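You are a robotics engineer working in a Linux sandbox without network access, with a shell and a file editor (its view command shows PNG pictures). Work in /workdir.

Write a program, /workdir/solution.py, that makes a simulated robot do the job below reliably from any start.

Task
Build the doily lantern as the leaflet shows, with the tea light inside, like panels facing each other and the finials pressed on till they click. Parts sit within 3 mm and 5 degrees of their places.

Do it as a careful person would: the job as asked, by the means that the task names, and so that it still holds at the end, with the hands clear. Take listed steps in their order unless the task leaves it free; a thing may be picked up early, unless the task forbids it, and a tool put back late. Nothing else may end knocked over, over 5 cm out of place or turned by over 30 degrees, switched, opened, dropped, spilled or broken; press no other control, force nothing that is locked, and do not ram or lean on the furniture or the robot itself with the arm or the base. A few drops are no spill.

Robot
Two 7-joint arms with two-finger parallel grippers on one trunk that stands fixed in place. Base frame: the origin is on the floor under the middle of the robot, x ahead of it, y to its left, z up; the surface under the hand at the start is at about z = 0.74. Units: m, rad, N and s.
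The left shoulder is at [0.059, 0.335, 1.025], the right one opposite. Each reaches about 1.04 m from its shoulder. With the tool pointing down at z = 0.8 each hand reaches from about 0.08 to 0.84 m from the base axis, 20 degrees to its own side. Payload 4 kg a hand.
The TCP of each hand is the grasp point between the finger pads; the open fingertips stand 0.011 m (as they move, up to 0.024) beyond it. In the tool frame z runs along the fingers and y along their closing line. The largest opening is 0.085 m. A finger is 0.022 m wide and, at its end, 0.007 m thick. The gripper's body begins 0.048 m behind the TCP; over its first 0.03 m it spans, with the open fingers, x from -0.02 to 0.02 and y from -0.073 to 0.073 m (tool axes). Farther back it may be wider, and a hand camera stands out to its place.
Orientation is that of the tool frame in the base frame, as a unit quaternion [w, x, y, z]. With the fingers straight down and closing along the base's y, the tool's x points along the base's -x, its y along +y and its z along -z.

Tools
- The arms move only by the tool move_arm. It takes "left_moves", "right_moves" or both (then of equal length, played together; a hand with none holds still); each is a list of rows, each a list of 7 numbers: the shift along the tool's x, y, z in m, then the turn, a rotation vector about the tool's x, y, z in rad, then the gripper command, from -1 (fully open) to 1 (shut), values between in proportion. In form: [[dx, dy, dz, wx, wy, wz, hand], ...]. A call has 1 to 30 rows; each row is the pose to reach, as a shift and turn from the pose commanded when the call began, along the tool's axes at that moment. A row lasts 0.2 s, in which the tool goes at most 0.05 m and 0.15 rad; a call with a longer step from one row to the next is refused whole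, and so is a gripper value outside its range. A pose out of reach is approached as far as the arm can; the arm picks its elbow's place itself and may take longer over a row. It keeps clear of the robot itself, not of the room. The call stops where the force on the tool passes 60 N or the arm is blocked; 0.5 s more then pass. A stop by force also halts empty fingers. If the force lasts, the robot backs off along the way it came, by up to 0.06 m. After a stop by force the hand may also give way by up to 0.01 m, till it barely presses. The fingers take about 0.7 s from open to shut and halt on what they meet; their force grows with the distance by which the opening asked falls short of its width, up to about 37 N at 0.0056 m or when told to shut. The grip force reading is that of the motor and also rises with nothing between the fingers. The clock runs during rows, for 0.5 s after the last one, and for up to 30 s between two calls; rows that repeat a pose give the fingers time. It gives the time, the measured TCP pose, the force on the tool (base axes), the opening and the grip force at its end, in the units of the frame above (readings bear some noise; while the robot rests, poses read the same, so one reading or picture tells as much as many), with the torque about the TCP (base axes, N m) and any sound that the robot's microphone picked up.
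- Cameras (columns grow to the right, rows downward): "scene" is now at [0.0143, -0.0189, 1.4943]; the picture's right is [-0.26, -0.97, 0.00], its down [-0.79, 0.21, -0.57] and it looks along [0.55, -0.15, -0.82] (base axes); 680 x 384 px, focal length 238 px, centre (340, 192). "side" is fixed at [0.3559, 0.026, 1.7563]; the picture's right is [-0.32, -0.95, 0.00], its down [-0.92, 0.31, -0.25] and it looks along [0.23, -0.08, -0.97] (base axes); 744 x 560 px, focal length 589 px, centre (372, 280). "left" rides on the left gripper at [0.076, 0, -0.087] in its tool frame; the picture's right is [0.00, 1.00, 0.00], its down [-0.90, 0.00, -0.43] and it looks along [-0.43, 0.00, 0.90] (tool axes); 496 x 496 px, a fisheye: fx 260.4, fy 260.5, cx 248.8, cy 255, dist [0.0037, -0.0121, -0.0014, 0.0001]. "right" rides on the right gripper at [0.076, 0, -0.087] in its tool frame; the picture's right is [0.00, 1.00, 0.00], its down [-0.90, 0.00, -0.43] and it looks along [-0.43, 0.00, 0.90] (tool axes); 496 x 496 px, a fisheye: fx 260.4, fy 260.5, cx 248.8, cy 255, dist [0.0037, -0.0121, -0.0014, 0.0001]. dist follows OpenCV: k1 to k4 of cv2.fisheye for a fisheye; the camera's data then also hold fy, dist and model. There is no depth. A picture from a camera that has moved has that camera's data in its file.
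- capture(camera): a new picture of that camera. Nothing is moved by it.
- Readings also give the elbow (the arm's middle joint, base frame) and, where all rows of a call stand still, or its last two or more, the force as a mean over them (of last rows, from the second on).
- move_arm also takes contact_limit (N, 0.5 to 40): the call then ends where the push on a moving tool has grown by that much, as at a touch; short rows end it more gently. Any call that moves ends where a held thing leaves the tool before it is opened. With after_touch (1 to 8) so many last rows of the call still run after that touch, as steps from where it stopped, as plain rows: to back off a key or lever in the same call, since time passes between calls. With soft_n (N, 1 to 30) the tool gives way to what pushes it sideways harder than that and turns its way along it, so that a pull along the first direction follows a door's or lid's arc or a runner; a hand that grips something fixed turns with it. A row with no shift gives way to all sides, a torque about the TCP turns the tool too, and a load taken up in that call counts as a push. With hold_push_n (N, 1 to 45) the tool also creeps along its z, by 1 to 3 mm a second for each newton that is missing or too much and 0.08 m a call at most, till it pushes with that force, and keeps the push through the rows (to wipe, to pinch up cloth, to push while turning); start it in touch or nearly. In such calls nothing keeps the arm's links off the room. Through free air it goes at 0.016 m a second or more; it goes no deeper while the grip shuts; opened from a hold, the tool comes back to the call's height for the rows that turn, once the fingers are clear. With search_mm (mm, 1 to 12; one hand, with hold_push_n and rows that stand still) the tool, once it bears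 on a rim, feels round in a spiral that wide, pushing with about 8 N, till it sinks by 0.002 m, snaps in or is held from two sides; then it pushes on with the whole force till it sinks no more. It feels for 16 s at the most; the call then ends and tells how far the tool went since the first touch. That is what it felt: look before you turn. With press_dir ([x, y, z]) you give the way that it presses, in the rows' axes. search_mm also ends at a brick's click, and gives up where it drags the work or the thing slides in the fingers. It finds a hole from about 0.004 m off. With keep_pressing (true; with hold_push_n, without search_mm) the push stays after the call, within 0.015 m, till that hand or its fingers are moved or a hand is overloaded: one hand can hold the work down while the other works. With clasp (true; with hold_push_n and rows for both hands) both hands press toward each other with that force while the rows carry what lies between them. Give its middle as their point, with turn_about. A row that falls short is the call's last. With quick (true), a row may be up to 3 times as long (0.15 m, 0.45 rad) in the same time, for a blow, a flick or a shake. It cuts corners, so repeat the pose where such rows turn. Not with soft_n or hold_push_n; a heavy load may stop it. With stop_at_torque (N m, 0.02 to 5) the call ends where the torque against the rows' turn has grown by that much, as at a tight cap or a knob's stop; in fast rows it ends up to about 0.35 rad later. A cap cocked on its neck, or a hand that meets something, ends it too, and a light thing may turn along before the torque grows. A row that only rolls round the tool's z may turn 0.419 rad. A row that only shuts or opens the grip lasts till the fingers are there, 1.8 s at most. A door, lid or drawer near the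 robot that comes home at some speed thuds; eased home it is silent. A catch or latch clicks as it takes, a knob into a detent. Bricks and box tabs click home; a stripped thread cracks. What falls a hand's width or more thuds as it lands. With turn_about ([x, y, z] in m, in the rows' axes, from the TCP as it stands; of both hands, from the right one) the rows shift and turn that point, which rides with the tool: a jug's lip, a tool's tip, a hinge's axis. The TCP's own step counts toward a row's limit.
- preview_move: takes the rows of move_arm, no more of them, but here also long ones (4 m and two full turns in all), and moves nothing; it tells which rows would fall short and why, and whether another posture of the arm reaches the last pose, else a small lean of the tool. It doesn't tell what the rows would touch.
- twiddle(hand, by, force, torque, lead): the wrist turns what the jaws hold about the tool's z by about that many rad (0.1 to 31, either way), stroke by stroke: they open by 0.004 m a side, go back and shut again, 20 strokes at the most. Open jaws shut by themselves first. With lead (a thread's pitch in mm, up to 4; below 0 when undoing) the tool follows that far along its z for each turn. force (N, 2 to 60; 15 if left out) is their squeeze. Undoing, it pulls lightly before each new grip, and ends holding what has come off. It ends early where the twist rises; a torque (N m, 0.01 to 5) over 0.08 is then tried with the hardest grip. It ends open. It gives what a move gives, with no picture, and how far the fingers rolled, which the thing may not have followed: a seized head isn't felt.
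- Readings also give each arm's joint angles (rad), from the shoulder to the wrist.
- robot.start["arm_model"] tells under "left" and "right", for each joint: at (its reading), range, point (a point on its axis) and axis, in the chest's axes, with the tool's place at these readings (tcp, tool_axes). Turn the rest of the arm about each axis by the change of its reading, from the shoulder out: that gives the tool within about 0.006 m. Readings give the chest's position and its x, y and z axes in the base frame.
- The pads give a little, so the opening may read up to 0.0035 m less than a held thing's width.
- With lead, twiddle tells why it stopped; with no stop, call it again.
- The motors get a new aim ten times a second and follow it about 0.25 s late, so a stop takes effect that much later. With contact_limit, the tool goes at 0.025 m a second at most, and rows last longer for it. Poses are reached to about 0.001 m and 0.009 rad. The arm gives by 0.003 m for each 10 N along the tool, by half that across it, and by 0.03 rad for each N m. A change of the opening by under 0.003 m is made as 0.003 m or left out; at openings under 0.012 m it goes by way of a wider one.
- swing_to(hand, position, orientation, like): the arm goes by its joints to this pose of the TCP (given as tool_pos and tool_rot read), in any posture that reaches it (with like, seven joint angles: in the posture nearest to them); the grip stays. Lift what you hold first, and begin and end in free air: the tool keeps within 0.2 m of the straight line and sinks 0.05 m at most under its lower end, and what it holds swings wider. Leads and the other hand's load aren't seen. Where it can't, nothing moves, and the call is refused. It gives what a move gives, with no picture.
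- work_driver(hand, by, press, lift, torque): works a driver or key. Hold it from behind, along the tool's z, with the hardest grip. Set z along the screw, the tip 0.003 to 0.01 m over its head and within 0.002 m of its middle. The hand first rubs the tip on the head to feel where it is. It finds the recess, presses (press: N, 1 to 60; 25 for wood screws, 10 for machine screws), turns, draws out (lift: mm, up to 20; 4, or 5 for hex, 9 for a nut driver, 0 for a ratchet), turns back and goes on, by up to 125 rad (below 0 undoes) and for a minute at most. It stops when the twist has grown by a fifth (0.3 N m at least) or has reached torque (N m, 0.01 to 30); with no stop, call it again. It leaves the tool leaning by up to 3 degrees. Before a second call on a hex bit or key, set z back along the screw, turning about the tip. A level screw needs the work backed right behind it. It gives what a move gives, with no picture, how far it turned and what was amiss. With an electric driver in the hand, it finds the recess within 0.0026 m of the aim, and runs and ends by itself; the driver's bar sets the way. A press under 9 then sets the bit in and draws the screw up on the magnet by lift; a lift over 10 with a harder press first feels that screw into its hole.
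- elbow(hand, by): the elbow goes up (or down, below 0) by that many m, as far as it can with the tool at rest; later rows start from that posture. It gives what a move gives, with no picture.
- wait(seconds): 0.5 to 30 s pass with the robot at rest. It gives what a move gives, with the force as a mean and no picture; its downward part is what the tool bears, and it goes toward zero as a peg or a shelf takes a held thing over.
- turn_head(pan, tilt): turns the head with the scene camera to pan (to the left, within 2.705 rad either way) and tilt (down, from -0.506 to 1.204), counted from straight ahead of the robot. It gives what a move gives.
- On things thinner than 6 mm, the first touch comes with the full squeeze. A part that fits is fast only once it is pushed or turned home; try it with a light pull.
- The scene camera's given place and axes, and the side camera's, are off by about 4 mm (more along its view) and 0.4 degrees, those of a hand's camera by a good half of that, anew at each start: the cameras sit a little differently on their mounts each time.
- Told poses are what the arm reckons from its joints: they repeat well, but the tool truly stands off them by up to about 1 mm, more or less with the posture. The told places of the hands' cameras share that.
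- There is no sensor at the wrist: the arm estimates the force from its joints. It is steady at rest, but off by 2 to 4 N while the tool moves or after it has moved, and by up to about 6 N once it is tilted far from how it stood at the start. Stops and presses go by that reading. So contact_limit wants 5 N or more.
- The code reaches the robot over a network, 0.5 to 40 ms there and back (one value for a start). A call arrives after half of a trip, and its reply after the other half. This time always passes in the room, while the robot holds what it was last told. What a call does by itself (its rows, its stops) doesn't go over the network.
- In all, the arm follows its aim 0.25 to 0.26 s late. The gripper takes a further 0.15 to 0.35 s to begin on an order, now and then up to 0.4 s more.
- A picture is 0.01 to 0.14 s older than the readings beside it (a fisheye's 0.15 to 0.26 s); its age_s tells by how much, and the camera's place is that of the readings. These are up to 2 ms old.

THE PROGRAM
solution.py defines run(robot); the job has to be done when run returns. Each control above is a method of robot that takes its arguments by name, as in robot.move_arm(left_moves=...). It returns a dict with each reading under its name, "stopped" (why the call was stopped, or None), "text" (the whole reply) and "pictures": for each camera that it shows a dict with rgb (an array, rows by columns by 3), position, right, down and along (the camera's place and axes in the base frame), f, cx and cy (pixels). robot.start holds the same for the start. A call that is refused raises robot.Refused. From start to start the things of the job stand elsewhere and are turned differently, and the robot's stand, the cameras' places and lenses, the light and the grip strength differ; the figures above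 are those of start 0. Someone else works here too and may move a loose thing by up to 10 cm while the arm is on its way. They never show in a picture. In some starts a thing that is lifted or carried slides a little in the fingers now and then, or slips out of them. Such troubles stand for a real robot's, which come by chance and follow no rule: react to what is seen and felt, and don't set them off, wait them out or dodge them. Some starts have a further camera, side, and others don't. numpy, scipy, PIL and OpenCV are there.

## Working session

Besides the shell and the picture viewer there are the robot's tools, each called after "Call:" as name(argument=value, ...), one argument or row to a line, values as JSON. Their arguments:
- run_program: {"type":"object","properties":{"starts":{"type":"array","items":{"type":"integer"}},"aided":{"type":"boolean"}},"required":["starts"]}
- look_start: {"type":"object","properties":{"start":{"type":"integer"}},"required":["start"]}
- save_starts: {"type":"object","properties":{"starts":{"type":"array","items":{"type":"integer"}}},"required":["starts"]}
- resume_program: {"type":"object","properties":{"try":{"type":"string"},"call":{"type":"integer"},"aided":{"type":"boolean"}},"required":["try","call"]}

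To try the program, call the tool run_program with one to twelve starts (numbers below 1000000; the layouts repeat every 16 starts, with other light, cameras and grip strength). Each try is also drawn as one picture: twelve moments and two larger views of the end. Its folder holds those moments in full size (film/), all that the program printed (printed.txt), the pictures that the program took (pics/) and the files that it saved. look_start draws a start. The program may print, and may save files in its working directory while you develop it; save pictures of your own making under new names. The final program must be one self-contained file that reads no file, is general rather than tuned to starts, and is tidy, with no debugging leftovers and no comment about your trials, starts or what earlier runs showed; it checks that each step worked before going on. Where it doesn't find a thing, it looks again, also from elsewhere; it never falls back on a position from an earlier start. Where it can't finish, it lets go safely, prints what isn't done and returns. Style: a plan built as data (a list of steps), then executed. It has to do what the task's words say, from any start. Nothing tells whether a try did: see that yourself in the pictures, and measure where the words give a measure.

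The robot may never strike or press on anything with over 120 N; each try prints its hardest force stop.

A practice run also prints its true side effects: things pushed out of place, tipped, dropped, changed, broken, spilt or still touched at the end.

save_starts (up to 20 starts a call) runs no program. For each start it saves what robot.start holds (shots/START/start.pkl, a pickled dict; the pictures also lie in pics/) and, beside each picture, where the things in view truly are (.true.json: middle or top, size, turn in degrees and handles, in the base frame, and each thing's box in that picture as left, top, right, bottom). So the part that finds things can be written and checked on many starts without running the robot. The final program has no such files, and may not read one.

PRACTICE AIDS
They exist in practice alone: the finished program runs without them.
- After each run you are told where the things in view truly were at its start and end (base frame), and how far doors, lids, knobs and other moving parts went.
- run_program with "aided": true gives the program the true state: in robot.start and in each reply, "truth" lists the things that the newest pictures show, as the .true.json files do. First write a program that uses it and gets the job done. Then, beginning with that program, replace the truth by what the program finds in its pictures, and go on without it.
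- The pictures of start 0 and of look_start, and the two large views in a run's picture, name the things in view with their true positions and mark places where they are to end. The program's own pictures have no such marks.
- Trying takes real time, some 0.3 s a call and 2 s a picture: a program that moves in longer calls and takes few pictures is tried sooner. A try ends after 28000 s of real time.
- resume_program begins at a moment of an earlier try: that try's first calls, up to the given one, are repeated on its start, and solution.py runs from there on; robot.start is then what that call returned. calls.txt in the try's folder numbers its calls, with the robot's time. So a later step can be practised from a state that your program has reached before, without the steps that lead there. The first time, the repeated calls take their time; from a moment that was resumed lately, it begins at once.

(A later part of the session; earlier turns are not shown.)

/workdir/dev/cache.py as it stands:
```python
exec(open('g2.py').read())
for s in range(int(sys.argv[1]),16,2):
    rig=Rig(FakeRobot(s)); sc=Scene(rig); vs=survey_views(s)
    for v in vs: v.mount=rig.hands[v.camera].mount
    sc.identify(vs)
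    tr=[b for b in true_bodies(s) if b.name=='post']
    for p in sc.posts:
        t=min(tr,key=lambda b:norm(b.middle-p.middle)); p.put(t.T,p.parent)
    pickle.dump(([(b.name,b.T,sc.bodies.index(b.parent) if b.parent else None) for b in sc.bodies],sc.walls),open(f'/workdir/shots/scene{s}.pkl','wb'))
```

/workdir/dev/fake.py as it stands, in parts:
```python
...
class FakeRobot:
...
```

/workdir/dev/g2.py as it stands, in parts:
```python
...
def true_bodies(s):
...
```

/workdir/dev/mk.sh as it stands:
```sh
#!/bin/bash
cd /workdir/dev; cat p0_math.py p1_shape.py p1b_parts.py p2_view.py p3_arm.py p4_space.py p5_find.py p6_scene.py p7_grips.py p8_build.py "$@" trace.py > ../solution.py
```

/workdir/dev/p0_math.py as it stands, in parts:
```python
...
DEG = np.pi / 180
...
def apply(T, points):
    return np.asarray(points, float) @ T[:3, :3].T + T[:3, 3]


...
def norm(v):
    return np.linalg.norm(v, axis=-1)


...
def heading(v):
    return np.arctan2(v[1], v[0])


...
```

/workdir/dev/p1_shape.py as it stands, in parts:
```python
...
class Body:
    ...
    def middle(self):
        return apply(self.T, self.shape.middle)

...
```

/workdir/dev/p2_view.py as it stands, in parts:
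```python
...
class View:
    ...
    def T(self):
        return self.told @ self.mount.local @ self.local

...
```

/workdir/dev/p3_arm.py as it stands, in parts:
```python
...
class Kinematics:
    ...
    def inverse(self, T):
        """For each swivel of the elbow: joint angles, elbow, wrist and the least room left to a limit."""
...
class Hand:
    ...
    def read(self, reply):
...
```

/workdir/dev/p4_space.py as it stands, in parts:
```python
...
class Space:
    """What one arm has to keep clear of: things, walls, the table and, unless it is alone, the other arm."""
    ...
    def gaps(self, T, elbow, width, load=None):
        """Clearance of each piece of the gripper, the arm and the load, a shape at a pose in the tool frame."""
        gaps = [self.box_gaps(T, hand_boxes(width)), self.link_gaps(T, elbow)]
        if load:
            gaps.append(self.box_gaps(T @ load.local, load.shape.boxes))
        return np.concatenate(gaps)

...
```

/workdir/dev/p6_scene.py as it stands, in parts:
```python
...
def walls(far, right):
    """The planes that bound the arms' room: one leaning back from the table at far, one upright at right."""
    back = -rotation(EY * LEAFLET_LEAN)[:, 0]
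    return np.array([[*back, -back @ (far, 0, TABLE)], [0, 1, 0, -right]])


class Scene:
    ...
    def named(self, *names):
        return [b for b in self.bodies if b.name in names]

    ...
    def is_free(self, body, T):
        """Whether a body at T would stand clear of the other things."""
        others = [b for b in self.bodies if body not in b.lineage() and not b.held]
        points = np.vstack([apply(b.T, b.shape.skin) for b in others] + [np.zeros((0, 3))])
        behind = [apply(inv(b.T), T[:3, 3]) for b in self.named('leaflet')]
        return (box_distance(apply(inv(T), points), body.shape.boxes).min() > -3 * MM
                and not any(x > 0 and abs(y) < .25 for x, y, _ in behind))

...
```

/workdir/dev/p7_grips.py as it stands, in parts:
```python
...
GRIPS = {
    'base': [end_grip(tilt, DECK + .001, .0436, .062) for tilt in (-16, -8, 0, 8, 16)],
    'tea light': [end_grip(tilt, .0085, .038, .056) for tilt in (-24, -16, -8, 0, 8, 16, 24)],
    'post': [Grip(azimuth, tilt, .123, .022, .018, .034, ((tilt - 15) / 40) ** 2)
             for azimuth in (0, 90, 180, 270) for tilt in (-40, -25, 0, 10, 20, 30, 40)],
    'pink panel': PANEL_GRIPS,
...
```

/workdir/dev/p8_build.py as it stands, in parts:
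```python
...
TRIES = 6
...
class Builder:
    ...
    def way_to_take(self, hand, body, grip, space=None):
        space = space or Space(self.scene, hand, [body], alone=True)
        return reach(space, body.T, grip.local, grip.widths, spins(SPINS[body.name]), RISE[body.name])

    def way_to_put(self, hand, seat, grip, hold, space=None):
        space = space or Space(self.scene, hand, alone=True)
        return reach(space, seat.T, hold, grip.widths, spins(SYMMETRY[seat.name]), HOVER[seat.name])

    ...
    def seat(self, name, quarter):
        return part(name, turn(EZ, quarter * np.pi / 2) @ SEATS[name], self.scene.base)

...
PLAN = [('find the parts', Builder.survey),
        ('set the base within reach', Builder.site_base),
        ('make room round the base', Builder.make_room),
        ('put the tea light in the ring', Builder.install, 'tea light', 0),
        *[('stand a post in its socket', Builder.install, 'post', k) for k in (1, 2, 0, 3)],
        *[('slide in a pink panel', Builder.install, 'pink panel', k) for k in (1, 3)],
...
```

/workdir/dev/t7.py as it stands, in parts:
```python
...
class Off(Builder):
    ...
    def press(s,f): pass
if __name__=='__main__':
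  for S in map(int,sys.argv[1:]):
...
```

```bash
cd /workdir/dev; python - <<'EOF'
p='p6_scene.py'; s=open(p).read()
s=s.replace("points = np.vstack([apply(b.T, b.shape.skin) for b in others] + [np.zeros((0, 3))])","points = np.vstack([apply(b.T, np.vstack([b.shape.skin, b.shape.middle])) for b in others] + [np.zeros((0, 3))])")
open(p,'w').write(s)
p='cache.py'; s=open(p).read()
s=s.replace("    tr=[b","""    tb=true_bodies(s); print(s,max(min(norm(b.middle-t.middle) for b in sc.bodies if b.name==t.name) for t in tb).round(4),sc.walls[:,3].round(2),flush=True)
    tr=[b""")
open(p,'w').write(s)
EOF
(python cache.py 0 & python cache.py 1; wait) 2>&1 | tr '\n' ';'; echo; (python t7.py 0 2 4 6 8 10 12 14 > /tmp/o1 2>&1 & python t7.py 1 3 5 7 9 11 13 15 >/tmp/o2 2>&1; wait); cat /tmp/o1 /tmp/o2 | cut -c1-420
```

```text
0 0.0025 [0.34 0.68];1 0.0019 [0.37 0.68];2 0.0014 [0.38 0.63];3 0.0021 [0.38 0.68];5 0.0014 [0.33 0.58];4 0.0014 [0.34 0.63];7 0.002 [0.32 0.58];6 0.0015 [0.35 0.73];8 0.0019 [0.36 0.63];9 0.0013 [0.38 0.68];11 0.0011 [0.38 0.68];10 0.0017 [0.42 0.68];13 0.0016 [0.38 0.63];12 0.0016 [0.36 0.68];15 0.0015 [0.4  0.58];14 0.0018 [0.36 0.78];
0 2s 9sw ba:r0=0.07 ->(0.49,-0.16) fi:r90=0.7 ->(0.42,0.05) fi:-=inf fi:-=inf fi:-=inf fi:-=inf <TROUBLE the finial is out of reach> FAIL
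2 4s 14sw te:r0=0.42 po:r40=0.78 po:-=inf <TROUBLE no way to bring a post to its place> FAIL
4 20s 106sw ba:r0=0.03 ->(0.56,-0.04) te:r0=0.43 po:l20=0.14 po:l20=0.13 po:l20=0.14 po:l20=0.13 pi:r10=0.48 pi:l10=0.37 bl:r0=0.23 bl:r10=0.16 ro:r0=0.11 fi:r70=0.71 fi:l-70=0.85 fi:r70=0.75 fi:r70=0.87
6 24s 124sw fi:r-80=0.68 ->(0.55,-0.21) te:r0=0.58 po:r20=0.2 po:r30=0.46 po:r30=1.57 po:l20=0.34 pi:l0=0.29 pi:l0=0.34 bl:l0=0.24 bl:l0=0.21 ro:r0=0.18 fi:r70=0.76 fi:l32=1.12 fi:r-70=0.96 fi:r80=1.66
8 20s 109sw fi:r70=0.88 ->(0.50,-0.29) te:r-8=0.94 po:l30=0.24 po:l30=0.29 po:l30=0.38 po:l30=0.35 pi:l20=1.05 pi:l10=0.34 bl:r10=0.36 bl:l10=0.17 ro:r0=0.09 fi:r-70=0.7 fi:l-70=0.86 fi:r70=0.74 fi:r70=0.88
10 24s 111sw ba:r-16=0.88 ->(0.41,-0.15) te:r0=0.5 po:l20=0.31 po:l20=0.36 po:l20=0.47 po:l20=0.15 pi:l10=0.36 pi:l0=0.32 bl:l10=0.36 bl:l0=0.17 ro:r-12=0.56 fi:r70=0.74 fi:r-70=0.99 fi:r70=0.85 fi:r-70=1.01
12 22s 94sw ba:r0=0.05 ->(0.49,-0.07) te:r-8=0.64 po:r30=0.32 po:l10=0.52 po:l20=0.45 po:l20=0.37 pi:l10=0.38 pi:l0=0.32 bl:l10=0.28 bl:l0=0.17 ro:r0=0.14 fi:r70=0.7 fi:l70=0.78 fi:r70=0.84 fi:-=inf <TROUBLE no way to bring a finial to its place> FAIL
14 23s 111sw ba:r0=0.1 ->(0.47,-0.18) te:r-8=0.62 po:l20=0.14 po:l20=0.09 po:l20=0.17 po:l30=0.26 pi:r0=0.41 pi:l10=0.36 bl:r0=0.34 bl:l10=0.18 ro:r0=0.19 fi:r70=0.71 fi:r70=0.98 fi:r70=0.82 fi:r80=1.01
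1 26s 137sw ba:r0=0.15 ->(0.44,-0.21) fi:l-80=0.61 ->(0.48,-0.01) te:r0=0.5 po:r30=0.48 po:r40=0.72 po:l30=0.72 po:l20=0.48 pi:r10=0.54 pi:l10=0.38 bl:r0=0.39 bl:l10=0.2 ro:r0=0.25 fi:r70=0.95 fi:l70=0.72 fi:r70=1.03 fi:r80=1.15
3 17s 88sw ba:r0=0.14 ->(0.42,-0.15) te:r-8=0.72 po:l20=0.08 po:l20=0.1 po:l20=0.14 po:l30=0.31 pi:l10=0.4 pi:l0=0.36 bl:r0=0.38 bl:l10=0.2 ro:r-12=0.51 fi:r70=0.73 fi:l70=0.71 fi:-=inf <TROUBLE no way to bring a finial to its place> FAIL
5 24s 105sw ba:r0=0.08 ->(0.42,-0.06) te:l0=0.41 po:l10=0.1 po:l10=0.13 po:l20=0.16 po:l20=0.19 pi:l0=0.39 pi:l0=0.41 bl:l0=0.29 bl:l10=0.26 ro:r0=0.17 fi:r70=0.96 fi:l70=0.77 fi:l58=0.96 <no watcher> fi:l80=1.25
7 12s 30sw ba:r8=0.24 ->(0.49,-0.24) te:r0=0.48 po:r30=0.31 po:l20=0.12 po:l30=0.32 <TROUBLE the left arm found no free way> FAIL
9 17s 93sw te:r-24=1.99 po:r30=0.27 po:l30=0.55 po:l30=0.6 po:l20=0.3 pi:r10=0.47 pi:l10=0.43 bl:r0=0.35 bl:l10=0.22 ro:r0=0.18 fi:r-80=1.2 fi:r-80=3.12 fi:-=inf <TROUBLE no way to bring a finial to its place> FAIL
11 27s 115sw ba:l0=0.05 ->(0.46,-0.04) te:r0=0.47 po:r30=0.31 po:l20=0.36 po:l20=0.32 po:l20=0.29 pi:l0=0.35 pi:l0=0.35 bl:l0=0.27 bl:l0=0.22 ro:r0=0.29 fi:r70=0.72 fi:l70=0.75 fi:l70=0.84 fi:r-70=0.98
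13 26s 109sw fi:r-90=0.65 ->(0.57,-0.25) te:r0=0.45 po:l20=0.09 po:l20=0.21 po:l30=0.33 po:l40=0.58 pi:l10=0.46 pi:l0=0.35 bl:l10=0.27 bl:l0=0.21 ro:r0=0.16 fi:r70=0.7 fi:l70=0.75 fi:l70=0.87 fi:l70=0.91
15 23s 108sw fi:l58=0.94 ->(0.45,-0.24) fi:l-80=0.67 ->(0.42,-0.05) te:l0=0.42 po:l20=0.12 po:l20=0.2 po:l30=0.35 po:l40=0.56 pi:l10=0.72 pi:l10=0.36 bl:l20=0.81 bl:l10=0.16 ro:r0=0.26 fi:r70=0.83 fi:l70=0.72 fi:l-70=0.75 fi:r-70=0.83
```

```bash
cd /workdir/dev; cat > off.py <<'EOF'
import sys; sys.argv=['x']
exec(open('/workdir/dev/t7.py').read().replace("if __name__=='__main__':","if 0:"))
def upto(s):
    global S,TRIES; S=s; TRIES=1; B=Off(FakeRobot(S))
    for title,action,*a in PLAN:
        try: getattr(Off,action.__name__)(B,*a)
        except Trouble as e: print(s,title,a,e); break
    return B
def why(B,h,T,widths,ign=()):
    sp=Space(B.scene,h,ign,alone=True); q,e,w,room=h.kinematics.inverse(T); i=room.argmax()
    g=np.min([sp.gaps(T,e[i],x) for x in widths],0); g[[2,3,6,7]]-=.004; g[8:]-=.008
    return 'room %.2f bend %.2f q7 %.2f gap %.0f@%d'%(room[i],abs(q[i,3]),q[i,6],g.min()*1000,g.argmin())
EOF
python - <<'EOF'
exec(open('/workdir/dev/off.py').read())
B=upto(2); sc=B.scene; h=B.rig.left; print(sc.base.T[:2,3], sc.named('leaflet')[0].T[:2,3])
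for p in sc.posts[:4]:
  if p not in B.fitted:
    print(p.T[:2,3],heading(p.T[:,0])/DEG,np.array([B.way_to_take(h,p,g).cost for g in GRIPS['post']]).round(1))
for h in B.hands: print('seat',np.array([B.way_to_put(h,B.seat('post',2),g,g.local).cost for g in GRIPS['post']]).round(1))
p=max(sc.posts,key=lambda b:b.T[0,3])
for g in GRIPS['post'][::1]:
    if g.tilt in(-40,20,40): print(g.tilt,why(B,B.rig.left,p.T@g.local,g.widths,[p]))
for s in (0,3,9,12):
    B=upto(s); sc=B.scene; print(' base',sc.base.T[:2,3],'leaflet',sc.named('leaflet')[0].T[:2,3])
    for f in sc.finials:
        if f not in B.fitted:
            print(' ',f.middle[:2],round(heading(f.T[:,2])/DEG),'take',[np.array([B.way_to_take(h,f,g).cost for g in GRIPS['finial']]).round(1) for h in B.hands])
EOF
```

```text
2 stand a post in its socket ['post', 2] no way to bring a post to its place
[ 0.4518 -0.0115] [ 0.8283 -0.185 ]
[0.744 0.176] -14.00000000000001 [inf inf inf inf inf inf inf inf inf inf inf inf inf inf inf inf inf inf inf inf inf inf inf inf inf inf inf inf]
[0.755 0.222] 76.00000000000001 [inf inf inf inf inf inf inf inf inf inf inf inf inf inf inf inf inf inf inf inf inf inf inf inf inf inf inf inf]
[0.766 0.269] 76.00000000000001 [inf inf inf inf inf inf inf inf inf inf inf inf inf inf inf inf inf inf inf inf inf inf inf inf inf inf inf inf]
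seat [0.1 0.1 0.1 0.1 0.  0.1 0.3 inf 0.3 0.1 0.2 0.2 0.3 0.3 0.3 0.1 0.1 0.1 0.1 0.1 0.1 0.3 0.2 0.1 0.  0.1 0.5 inf]
seat [0.1 0.1 0.  0.1 0.5 inf inf inf 0.  0.  0.  0.1 0.1 0.3 inf 1.4 0.1 0.1 0.1 0.1 0.1 0.3 0.1 0.  0.  0.  0.1 inf]
-40 room -0.34 bend 0.01 q7 1.84 gap 17@4
20 room 0.15 bend 0.50 q7 1.82 gap 10@8
40 room 0.18 bend 0.53 q7 1.65 gap -8@12
-40 room 0.93 bend 1.60 q7 1.37 gap -7@3
20 room -0.34 bend 0.01 q7 0.16 gap -9@3
40 room -0.34 bend 0.01 q7 0.18 gap -8@3
-40 room 0.18 bend 0.53 q7 -1.49 gap -8@8
20 room -0.34 bend 0.01 q7 -1.34 gap 22@0
40 room -0.34 bend 0.01 q7 -1.30 gap 17@0
-40 room -0.34 bend 0.01 q7 -2.96 gap -8@7
20 room 0.74 bend 1.15 q7 -2.32 gap -9@7
40 room 0.93 bend 1.60 q7 -1.77 gap -7@7
0 make room round the base [] the finial is out of reach
 base [ 0.485 -0.165] leaflet [ 0.775 -0.235]
  [ 0.6415 -0.2751] -40 take [array([inf, inf, inf, inf, inf, inf, inf, inf, inf, inf, inf, inf]), array([0.3, 0.3, 0.4, 1.7, inf, inf, 0.3, 0.3, 0.4, 1.7, inf, inf])]
  [ 0.7251 -0.2472] 26 take [array([inf, inf, inf, inf, inf, inf, inf, inf, inf, inf, inf, inf]), array([0.6, inf, inf, inf, inf, inf, 0.5, inf, inf, inf, inf, inf])]
  [0.42 0.04] -75 take [array([0.4, 0.5, 0.5, 0.6, 0.9, inf, 0.4, 0.4, 0.4, 0.4, inf, inf]), array([0.4, 0.4, 0.4, 0.4, 0.5, inf, 0.4, 0.4, 0.4, 0.5, inf, inf])]
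  [ 0.481  -0.2577] 159 take [array([inf, inf, inf, inf, inf, inf, inf, inf, inf, inf, inf, inf]), array([inf, inf, inf, inf, inf, inf, inf, inf, inf, inf, inf, inf])]
3 press on a finial ['finial', 0] no way to bring a finial to its place
 base [ 0.425 -0.15 ] leaflet [ 0.8306 -0.235 ]
  [ 0.7708 -0.0963] 52 take [array([inf, inf, inf, inf, inf, inf, inf, inf, inf, inf, inf, inf]), array([inf, inf, inf, inf, inf, inf, inf, inf, inf, inf, inf, inf])]
  [ 0.5606 -0.2052] 128 take [array([inf, inf, inf, inf, inf, inf, inf, inf, inf, inf, inf, inf]), array([0.4, inf, inf, inf, inf, inf, inf, inf, inf, inf, inf, inf])]
9 press on a finial ['finial', 0] no way to bring a finial to its place
 base [ 0.4677 -0.1733] leaflet [ 0.83 -0.23]
  [ 0.7159 -0.2097] 4 take [array([inf, inf, inf, inf, inf, inf, inf, inf, inf, inf, inf, inf]), array([0.7, inf, inf, inf, inf, inf, 0.4, inf, inf, inf, inf, inf])]
  [ 0.6994 -0.1105] 12 take [array([inf, inf, inf, inf, inf, inf, inf, inf, inf, inf, inf, inf]), array([0.7, inf, inf, inf, inf, inf, 0.4, inf, inf, inf, inf, inf])]
12 press on a finial ['finial', 3] no way to bring a finial to its place
 base [ 0.485 -0.075] leaflet [ 0.805 -0.175]
  [ 0.7296 -0.0082] -65 take [array([inf, inf, inf, inf, inf, inf, inf, inf, inf, inf, inf, inf]), array([inf, inf, inf, inf, inf, inf, inf, inf, inf, inf, inf, inf])]
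```

```bash
cd /workdir; wc -l dev/p*.py; ls dev runs | head -100
```

```text
   92 dev/p0_math.py
  132 dev/p1_shape.py
  100 dev/p1b_parts.py
  213 dev/p2_view.py
  199 dev/p3_arm.py
  193 dev/p4_space.py
  136 dev/p5_find.py
  235 dev/p6_scene.py
   65 dev/p7_grips.py
  325 dev/p8_build.py
 1690 total
dev:
cache.py
dbg.py
e1.py
e2.py
e3.py
e4.py
e5.py
e6.py
eh.py
fake.py
g1.py
g2.py
lg.sh
lib0.py
mk.sh
mont.py
off.py
old_arm.py
old_parts.py
p0_math.py
p1_shape.py
p1b_parts.py
p2_view.py
p3_arm.py
p4_space.py
p5_find.py
p6_scene.py
p7_grips.py
p8_build.py
sv.py
t1.py
t2.py
t3.py
t4.py
t5.py
t6.py
t7.py
trace.py
truth.py

runs:
002_start0
003_start0
004_start0
005_start0
006_start0
006_start1
006_start2
006_start3
006_start4
006_start5
006_start6
006_start7
007_start10
007_start11
007_start12
007_start13
007_start14
007_start15
007_start8
007_start9
008_start0
009_start0
009_start1
010_start0
010_start1
011_start2
012_start0
012_start1
012_start2
012_start3
012_start4
012_start5
```

```bash
cd /workdir/dev; cat p0_math.py p1_shape.py p1b_parts.py
```

```text
import functools
import itertools

import cv2
import numpy as np
from scipy import ndimage
from scipy.spatial import ConvexHull
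from scipy.spatial.transform import Rotation

MM = 0.001
DEG = np.pi / 180
TABLE = 0.74
EX, EY, EZ = np.eye(3)


# ---------------------------------------------------------------- poses (4 x 4 matrices)

def rotation(vector):
    return Rotation.from_rotvec(vector).as_matrix()


def rotvec(R):
    return Rotation.from_matrix(R[:3, :3]).as_rotvec()


def pose(p=(0, 0, 0), R=None):
    T = np.eye(4)
    T[:3, 3] = p
    if R is not None:
        T[:3, :3] = R[:3, :3]
    return T


def turn(axis, angle):
    return pose(R=rotation(np.asarray(axis, float) * angle))


def flat_pose(x, y, z, yaw=0.0):
    return pose((x, y, z), rotation(EZ * yaw))


def inv(T):
    return pose(-T[:3, :3].T @ T[:3, 3], T[:3, :3].T)


def apply(T, points):
    return np.asarray(points, float) @ T[:3, :3].T + T[:3, 3]


def shifted(T, d):
    return pose(T[:3, 3] + d, T)


def raised(T, h):
    return shifted(T, EZ * h)


def blend(A, B, s):
    w = rotvec(A[:3, :3].T @ B[:3, :3])
    return pose(A[:3, 3] + s * (B[:3, 3] - A[:3, 3]), A[:3, :3] @ rotation(s * w))


def gap(A, B):
    """Distance and angle between two poses."""
    return norm(A[:3, 3] - B[:3, 3]), norm(rotvec(A[:3, :3].T @ B[:3, :3]))


def norm(v):
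    return np.linalg.norm(v, axis=-1)


def unit(v):
    return v / np.maximum(norm(v), 1e-12)[..., None]


def wrap(angle, period=2 * np.pi):
    return (angle + period / 2) % period - period / 2


def heading(v):
    return np.arctan2(v[1], v[0])


def first(option):
    return option[0]


def lean(T):
    """Angle between a pose's z axis and the vertical."""
    return np.arccos(np.clip(T[2, 2], -1, 1))


# ---------------------------------------------------------------- shapes

WHITE, TAN, BROWN, BRASS, DARK, PINK, BLUE, BLACK, WAX, TEAL = range(10)
COLOURS = np.array([(1, 1, 1), (.92, .78, .56), (.52, .35, .28), (.80, .58, .16), (.14, .10, .08),
                    (.88, .52, .62), (.34, .52, .74), (.2, .2, .2), (1.1, 1.1, 1.08), (.25, .6, .62)])
SKIN = 0.03 * MM


class Solid:
    """A convex piece of one material: its planes, and samples along its edges."""

    def __init__(self, corners, material, edged=True, spacing=3 * MM):
        self.corners, self.material = np.asarray(corners, float), material
        hull = ConvexHull(self.corners)
        planes, self.faces = hull.equations, hull.simplices
        self.planes = planes[np.unique(planes.round(7) + 0.0, axis=0, return_index=True)[1]]
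        self.edges = []
        for i, (face, beside) in enumerate(zip(hull.simplices, hull.neighbors)):
            for k, j in enumerate(beside):
                if edged and j > i and planes[i, :3] @ planes[j, :3] < 0.9999:
                    a, b = self.corners[np.delete(face, k)]
                    if norm(b - a) > 0.5 * MM:
                        n = int(np.ceil(norm(b - a) / spacing))
                        self.edges += [(a + (b - a) * (s + .5) / n, unit(b - a), planes[i, :3], planes[j, :3])
                                       for s in range(n)]

    def skin(self, spacing=5 * MM):
        """Points all over the surface."""
        points = [self.corners]
        for a, b, c in self.corners[self.faces]:
            u, v = np.meshgrid(*[np.linspace(0, 1, int(norm(p - a) / spacing) + 2) for p in (b, c)])
            points.append(a + np.outer(u[u + v <= 1], b - a) + np.outer(v[u + v <= 1], c - a))
        return np.vstack(points)


def thinned(points, cell):
    return points[np.unique(np.floor(points / cell), axis=0, return_index=True)[1]]


def box(x, y, z, material, **kw):
    """Each of x, y and z is a half size or a (low, high) pair."""
    spans = [(-s, s) if np.isscalar(s) else s for s in (x, y, z)]
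    return Solid(list(itertools.product(*spans)), material, **kw)


def lathe(profile, material, at=(0, 0), sides=20, **kw):
    """A solid of revolution about z from (radius, height) pairs."""
    angles = np.arange(sides) * 2 * np.pi / sides
    grow = 2 / (1 + np.cos(np.pi / sides))
    return Solid([(at[0] + grow * r * np.cos(a), at[1] + grow * r * np.sin(a), z)
                  for r, z in profile for a in angles], material, **kw)


def dome(radius, z0, height, steps=4):
    return [(radius * np.cos(a), z0 + height * np.sin(a)) for a in np.linspace(0, 1.4, steps + 1)]


class Shape:
    def __init__(self, *solids):
        self.solids = solids
        self.planes = np.vstack([s.planes for s in solids])
        self.first = np.cumsum([0] + [len(s.planes) for s in solids[:-1]])
        self.materials = np.array([s.material for s in solids])
        self.edges = np.array([e for s in solids for e in s.edges]).reshape(-1, 4, 3)
        self.edge_materials = np.array([s.material for s in solids for _ in s.edges], int)
        self.corners = np.vstack([s.corners for s in solids])
        self.middle = (self.corners.min(0) + self.corners.max(0)) / 2
        self.radius = norm(self.corners - self.middle).max()
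        self.boxes = np.array([(s.corners.min(0), s.corners.max(0)) for s in solids])
        self.skin = np.vstack([thinned(self.corners, 3 * MM), thinned(np.vstack([s.skin() for s in solids]), 8 * MM)])

    def cast(self, origin, rays):
        """Depth and material of the first hit of each ray, in the shape's own frame."""
        depth, material = np.full(len(rays), np.inf), np.zeros(len(rays), int)
        near = norm(np.cross(rays, self.middle - origin)) < self.radius
        if near.any():
            slope = rays[near] @ self.planes[:, :3].T
            slope[np.abs(slope) < 1e-12] = 1e-12
            t = -(self.planes[:, :3] @ origin + self.planes[:, 3]) / slope
            enter = np.maximum.reduceat(np.where(slope < 0, t, -np.inf), self.first, axis=1)
            leave = np.minimum.reduceat(np.where(slope > 0, t, np.inf), self.first, axis=1)
            enter[(enter > leave) | (enter < 0)] = np.inf
            depth[near], material[near] = enter.min(1), self.materials[enter.argmin(1)]
        return depth, material


class Body:
    """A shape whose local pose is counted from its parent: another body, a hand, or None for the room."""

    def __init__(self, name, shape, local, parent=None):
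        self.name, self.shape, self.local, self.parent = name, shape, local, parent

    @property
    def T(self):
        return self.local if self.parent is None else self.parent.T @ self.local

    @property
    def middle(self):
        return apply(self.T, self.shape.middle)

    @property
    def held(self):
        return self.parent is not None and (not isinstance(self.parent, Body) or self.parent.held)

    def put(self, T, parent=None):
        self.local, self.parent = T if parent is None else inv(parent.T) @ T, parent

    def lineage(self):
        """This body and the bodies that carry it."""
        return [self] + (self.parent.lineage() if isinstance(self.parent, Body) else [])

    def seen_at(self, view):
        return self.local if self.parent is None else self.parent.seen_at(view) @ self.local


def cast(placed, eye, rays):
    """Depth, material and index of the first of the placed shapes (shape, pose) that each ray meets."""
    depth = np.full(len(rays), np.inf)
    material, index = np.full(len(rays), WHITE), np.full(len(rays), -1)
    for i, (shape, T) in enumerate(placed):
        d, m = shape.cast(apply(inv(T), eye), rays @ T[:3, :3])
        hit = d < depth
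        depth[hit], material[hit], index[hit] = d[hit], m[hit], i
    return depth, material, index


def in_sight(placed, eye, points):
    """Which of these points, lying on a surface or in free air, can be seen from the eye."""
    flat = points.reshape(-1, 3)
    return (cast(placed, eye, unit(flat - eye))[0] > norm(flat - eye) - 3 * MM).reshape(points.shape[:-1])


# ---------------------------------------------------------------- the kit

CORNERS = [(-1, -1), (1, -1), (1, 1), (-1, 1)]
PITCH = 0.046
DECK = 0.028
POST_LENGTH, PIN_TOP = 0.130, 0.1493
PANEL_HEIGHT = 0.109
RACK_FLOOR = 0.005
LEAFLET_LEAN = 30 * DEG


def mark(x, y, z, half, material):
    """A square patch on a level face."""
    return box((x - half, x + half), (y - half, y + half), (z, z + SKIN), material)


def panel_shape(paper):
    return Shape(box(.041, .0016, (0, PANEL_HEIGHT), TAN),
                 *[box(.0307, sorted((s * .0016, s * (.0016 + SKIN))), (.0073, .1012), paper) for s in (1, -1)])


SHAPES = {
    'base': Shape(box(.064, .064, (0, DECK - SKIN), BROWN, edged=False),
                  box(.064, .064, (DECK - SKIN, DECK), BROWN),
                  lathe([(.0218 - SKIN, DECK), (.0218 - SKIN, .0354 - SKIN)], BROWN, sides=28, edged=False),
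                  lathe([(.0218, .0354 - SKIN), (.0218, .0354)], BRASS, sides=28),
                  lathe([(.0195, .0354), (.0195, .0354 + SKIN)], BROWN, edged=False),
                  *[mark(a * PITCH, b * PITCH, DECK, .0094, DARK) for a, b in CORNERS]),
    'tea light': Shape(lathe([(.019, 0), (.019, .017)], WAX, sides=32),
                       lathe([(.002, .017), (.004, .024), (.0005, .037)], BRASS, sides=10)),
    'post': Shape(box(.009, .009, (0, POST_LENGTH), TAN),
                  lathe([(.004, POST_LENGTH)] + dome(.004, PIN_TOP - .004, .004, 3), TAN, sides=12)),
    'pink panel': panel_shape(PINK),
    'blue panel': panel_shape(BLUE),
    'roof': Shape(box(.064, .064, (0, .007), BROWN),
                  Solid([(a * r, b * r, z) for a, b in CORNERS for r, z in ((.030, .007), (.006, .026))], BROWN),
                  lathe([(.0102, .030), (.0102, .043)], BRASS, edged=False),
                  lathe([(.0102 + SKIN, .043)] + dome(.0102 + SKIN, .0433, .0047), BRASS),
                  *[lathe([(.0046, .007), (.0046, .007 + SKIN)], DARK, at=(a * PITCH, b * PITCH), sides=12)
                    for a, b in CORNERS]),
    'finial': Shape(lathe([(.0079, 0)] + dome(.0079, .011, .011), BRASS, spacing=2 * MM),
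                    lathe([(.0042, -SKIN), (.0042, 0)], DARK, sides=12)),
    'post rack': Shape(box(.0275, .093, (0, .020), BROWN)),
    'panel rack': Shape(box(.045, .077, (0, .0185), BROWN)),
    'leaflet': Shape(box((-.002, .002), .25, (0, .31), WHITE, edged=False)),
}


# ---------------------------------------------------------------- the gripper's shape

DOWN = pose(R=np.diag([-1., 1., -1.]))
LENS = pose((0.0758, 0, -0.0874), rotation(EY * -25.5 * DEG) @ rotation(EZ * 90 * DEG))
OPEN = 0.085
PAD = 0.011
OPEN_PADS = Shape(*[box(.0106, sorted((s * .0425, s * .0496)), (-.0295, .008), BLACK, spacing=1.5 * MM)
                    for s in (1, -1)])


def tool_axes(azimuth, tilt):
    """The tool pointing down and then tilted toward the azimuth; its camera is on the side behind."""
    return turn(EZ, azimuth) @ turn(EY, -tilt) @ DOWN


def tip_length(width):
    """How far the fingertips stand beyond the TCP at an opening."""
    return 0.0240 - 0.0130 * (max(width - 0.010, 0) / 0.075) ** 2.3


def hand_boxes(width):
    """Boxes that hold the gripper and its camera, as low and high corners in the tool frame."""
    tip, y = tip_length(width), width / 2
    finger = [((-PAD, y, tip - .038), (PAD, y + .0075, tip)),
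              ((-.012, y, tip - .045), (.012, y + .013, tip - .007)),
              ((-.016, y, tip - .045), (.016, y + .022, tip - .028)),
              ((-.020, y, -.060), (.020, y + .033, tip - .038))]
    other = [((lo[0], -hi[1], lo[2]), (hi[0], -lo[1], hi[2])) for lo, hi in finger]
    wide = .064 + .13 * width
    body = [((-.020, -wide, -.095), (.020, wide, -.048)), ((-.030, -.045, -.100), (.030, .045, -.060)),
            ((-.040, -.040, -.135), (.040, .040, -.092)), ((-.058, -.020, -.122), (-.033, .020, -.080)),
            ((.060, -.020, -.120), (.100, .020, -.080)), ((.035, -.020, -.128), (.070, .020, -.104)),
            ((.030, -.048, -.162), (.083, .048, -.133))]
    return np.array(finger + other + body)


@functools.lru_cache(None)
def hand_shape(width):
    """What of the gripper can stand in a camera's way."""
    tip, y = tip_length(width) - 0.001, width / 2
    solids = [box(.02, .0375, (-.08, -.048), BLACK, edged=False), box(.04, .04, (-.30, -.135), BLACK, edged=False)]
    for s in (1, -1):
        solids.append(box(.0105, sorted((s * (y + .0005), s * (y + .006))), (tip - .0375, tip - .004), BLACK,
                          edged=False))
        for link in (((.008, y + .006, tip - .006), (.008, y + .011, tip - .009), (.014, y + .002, tip - .038),
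                      (.014, y + .022, tip - .034)),
                     ((.02, y + .001, tip - .04), (.015, y + .032, tip - .036), (.02, .005, -.08), (.02, .075, -.08),
                      (.02, y + .04, tip - .05))):
            solids.append(Solid([(a * x, s * b, z) for a in (1, -1) for x, b, z in link], BLACK, edged=False))
    return Shape(*solids)
```

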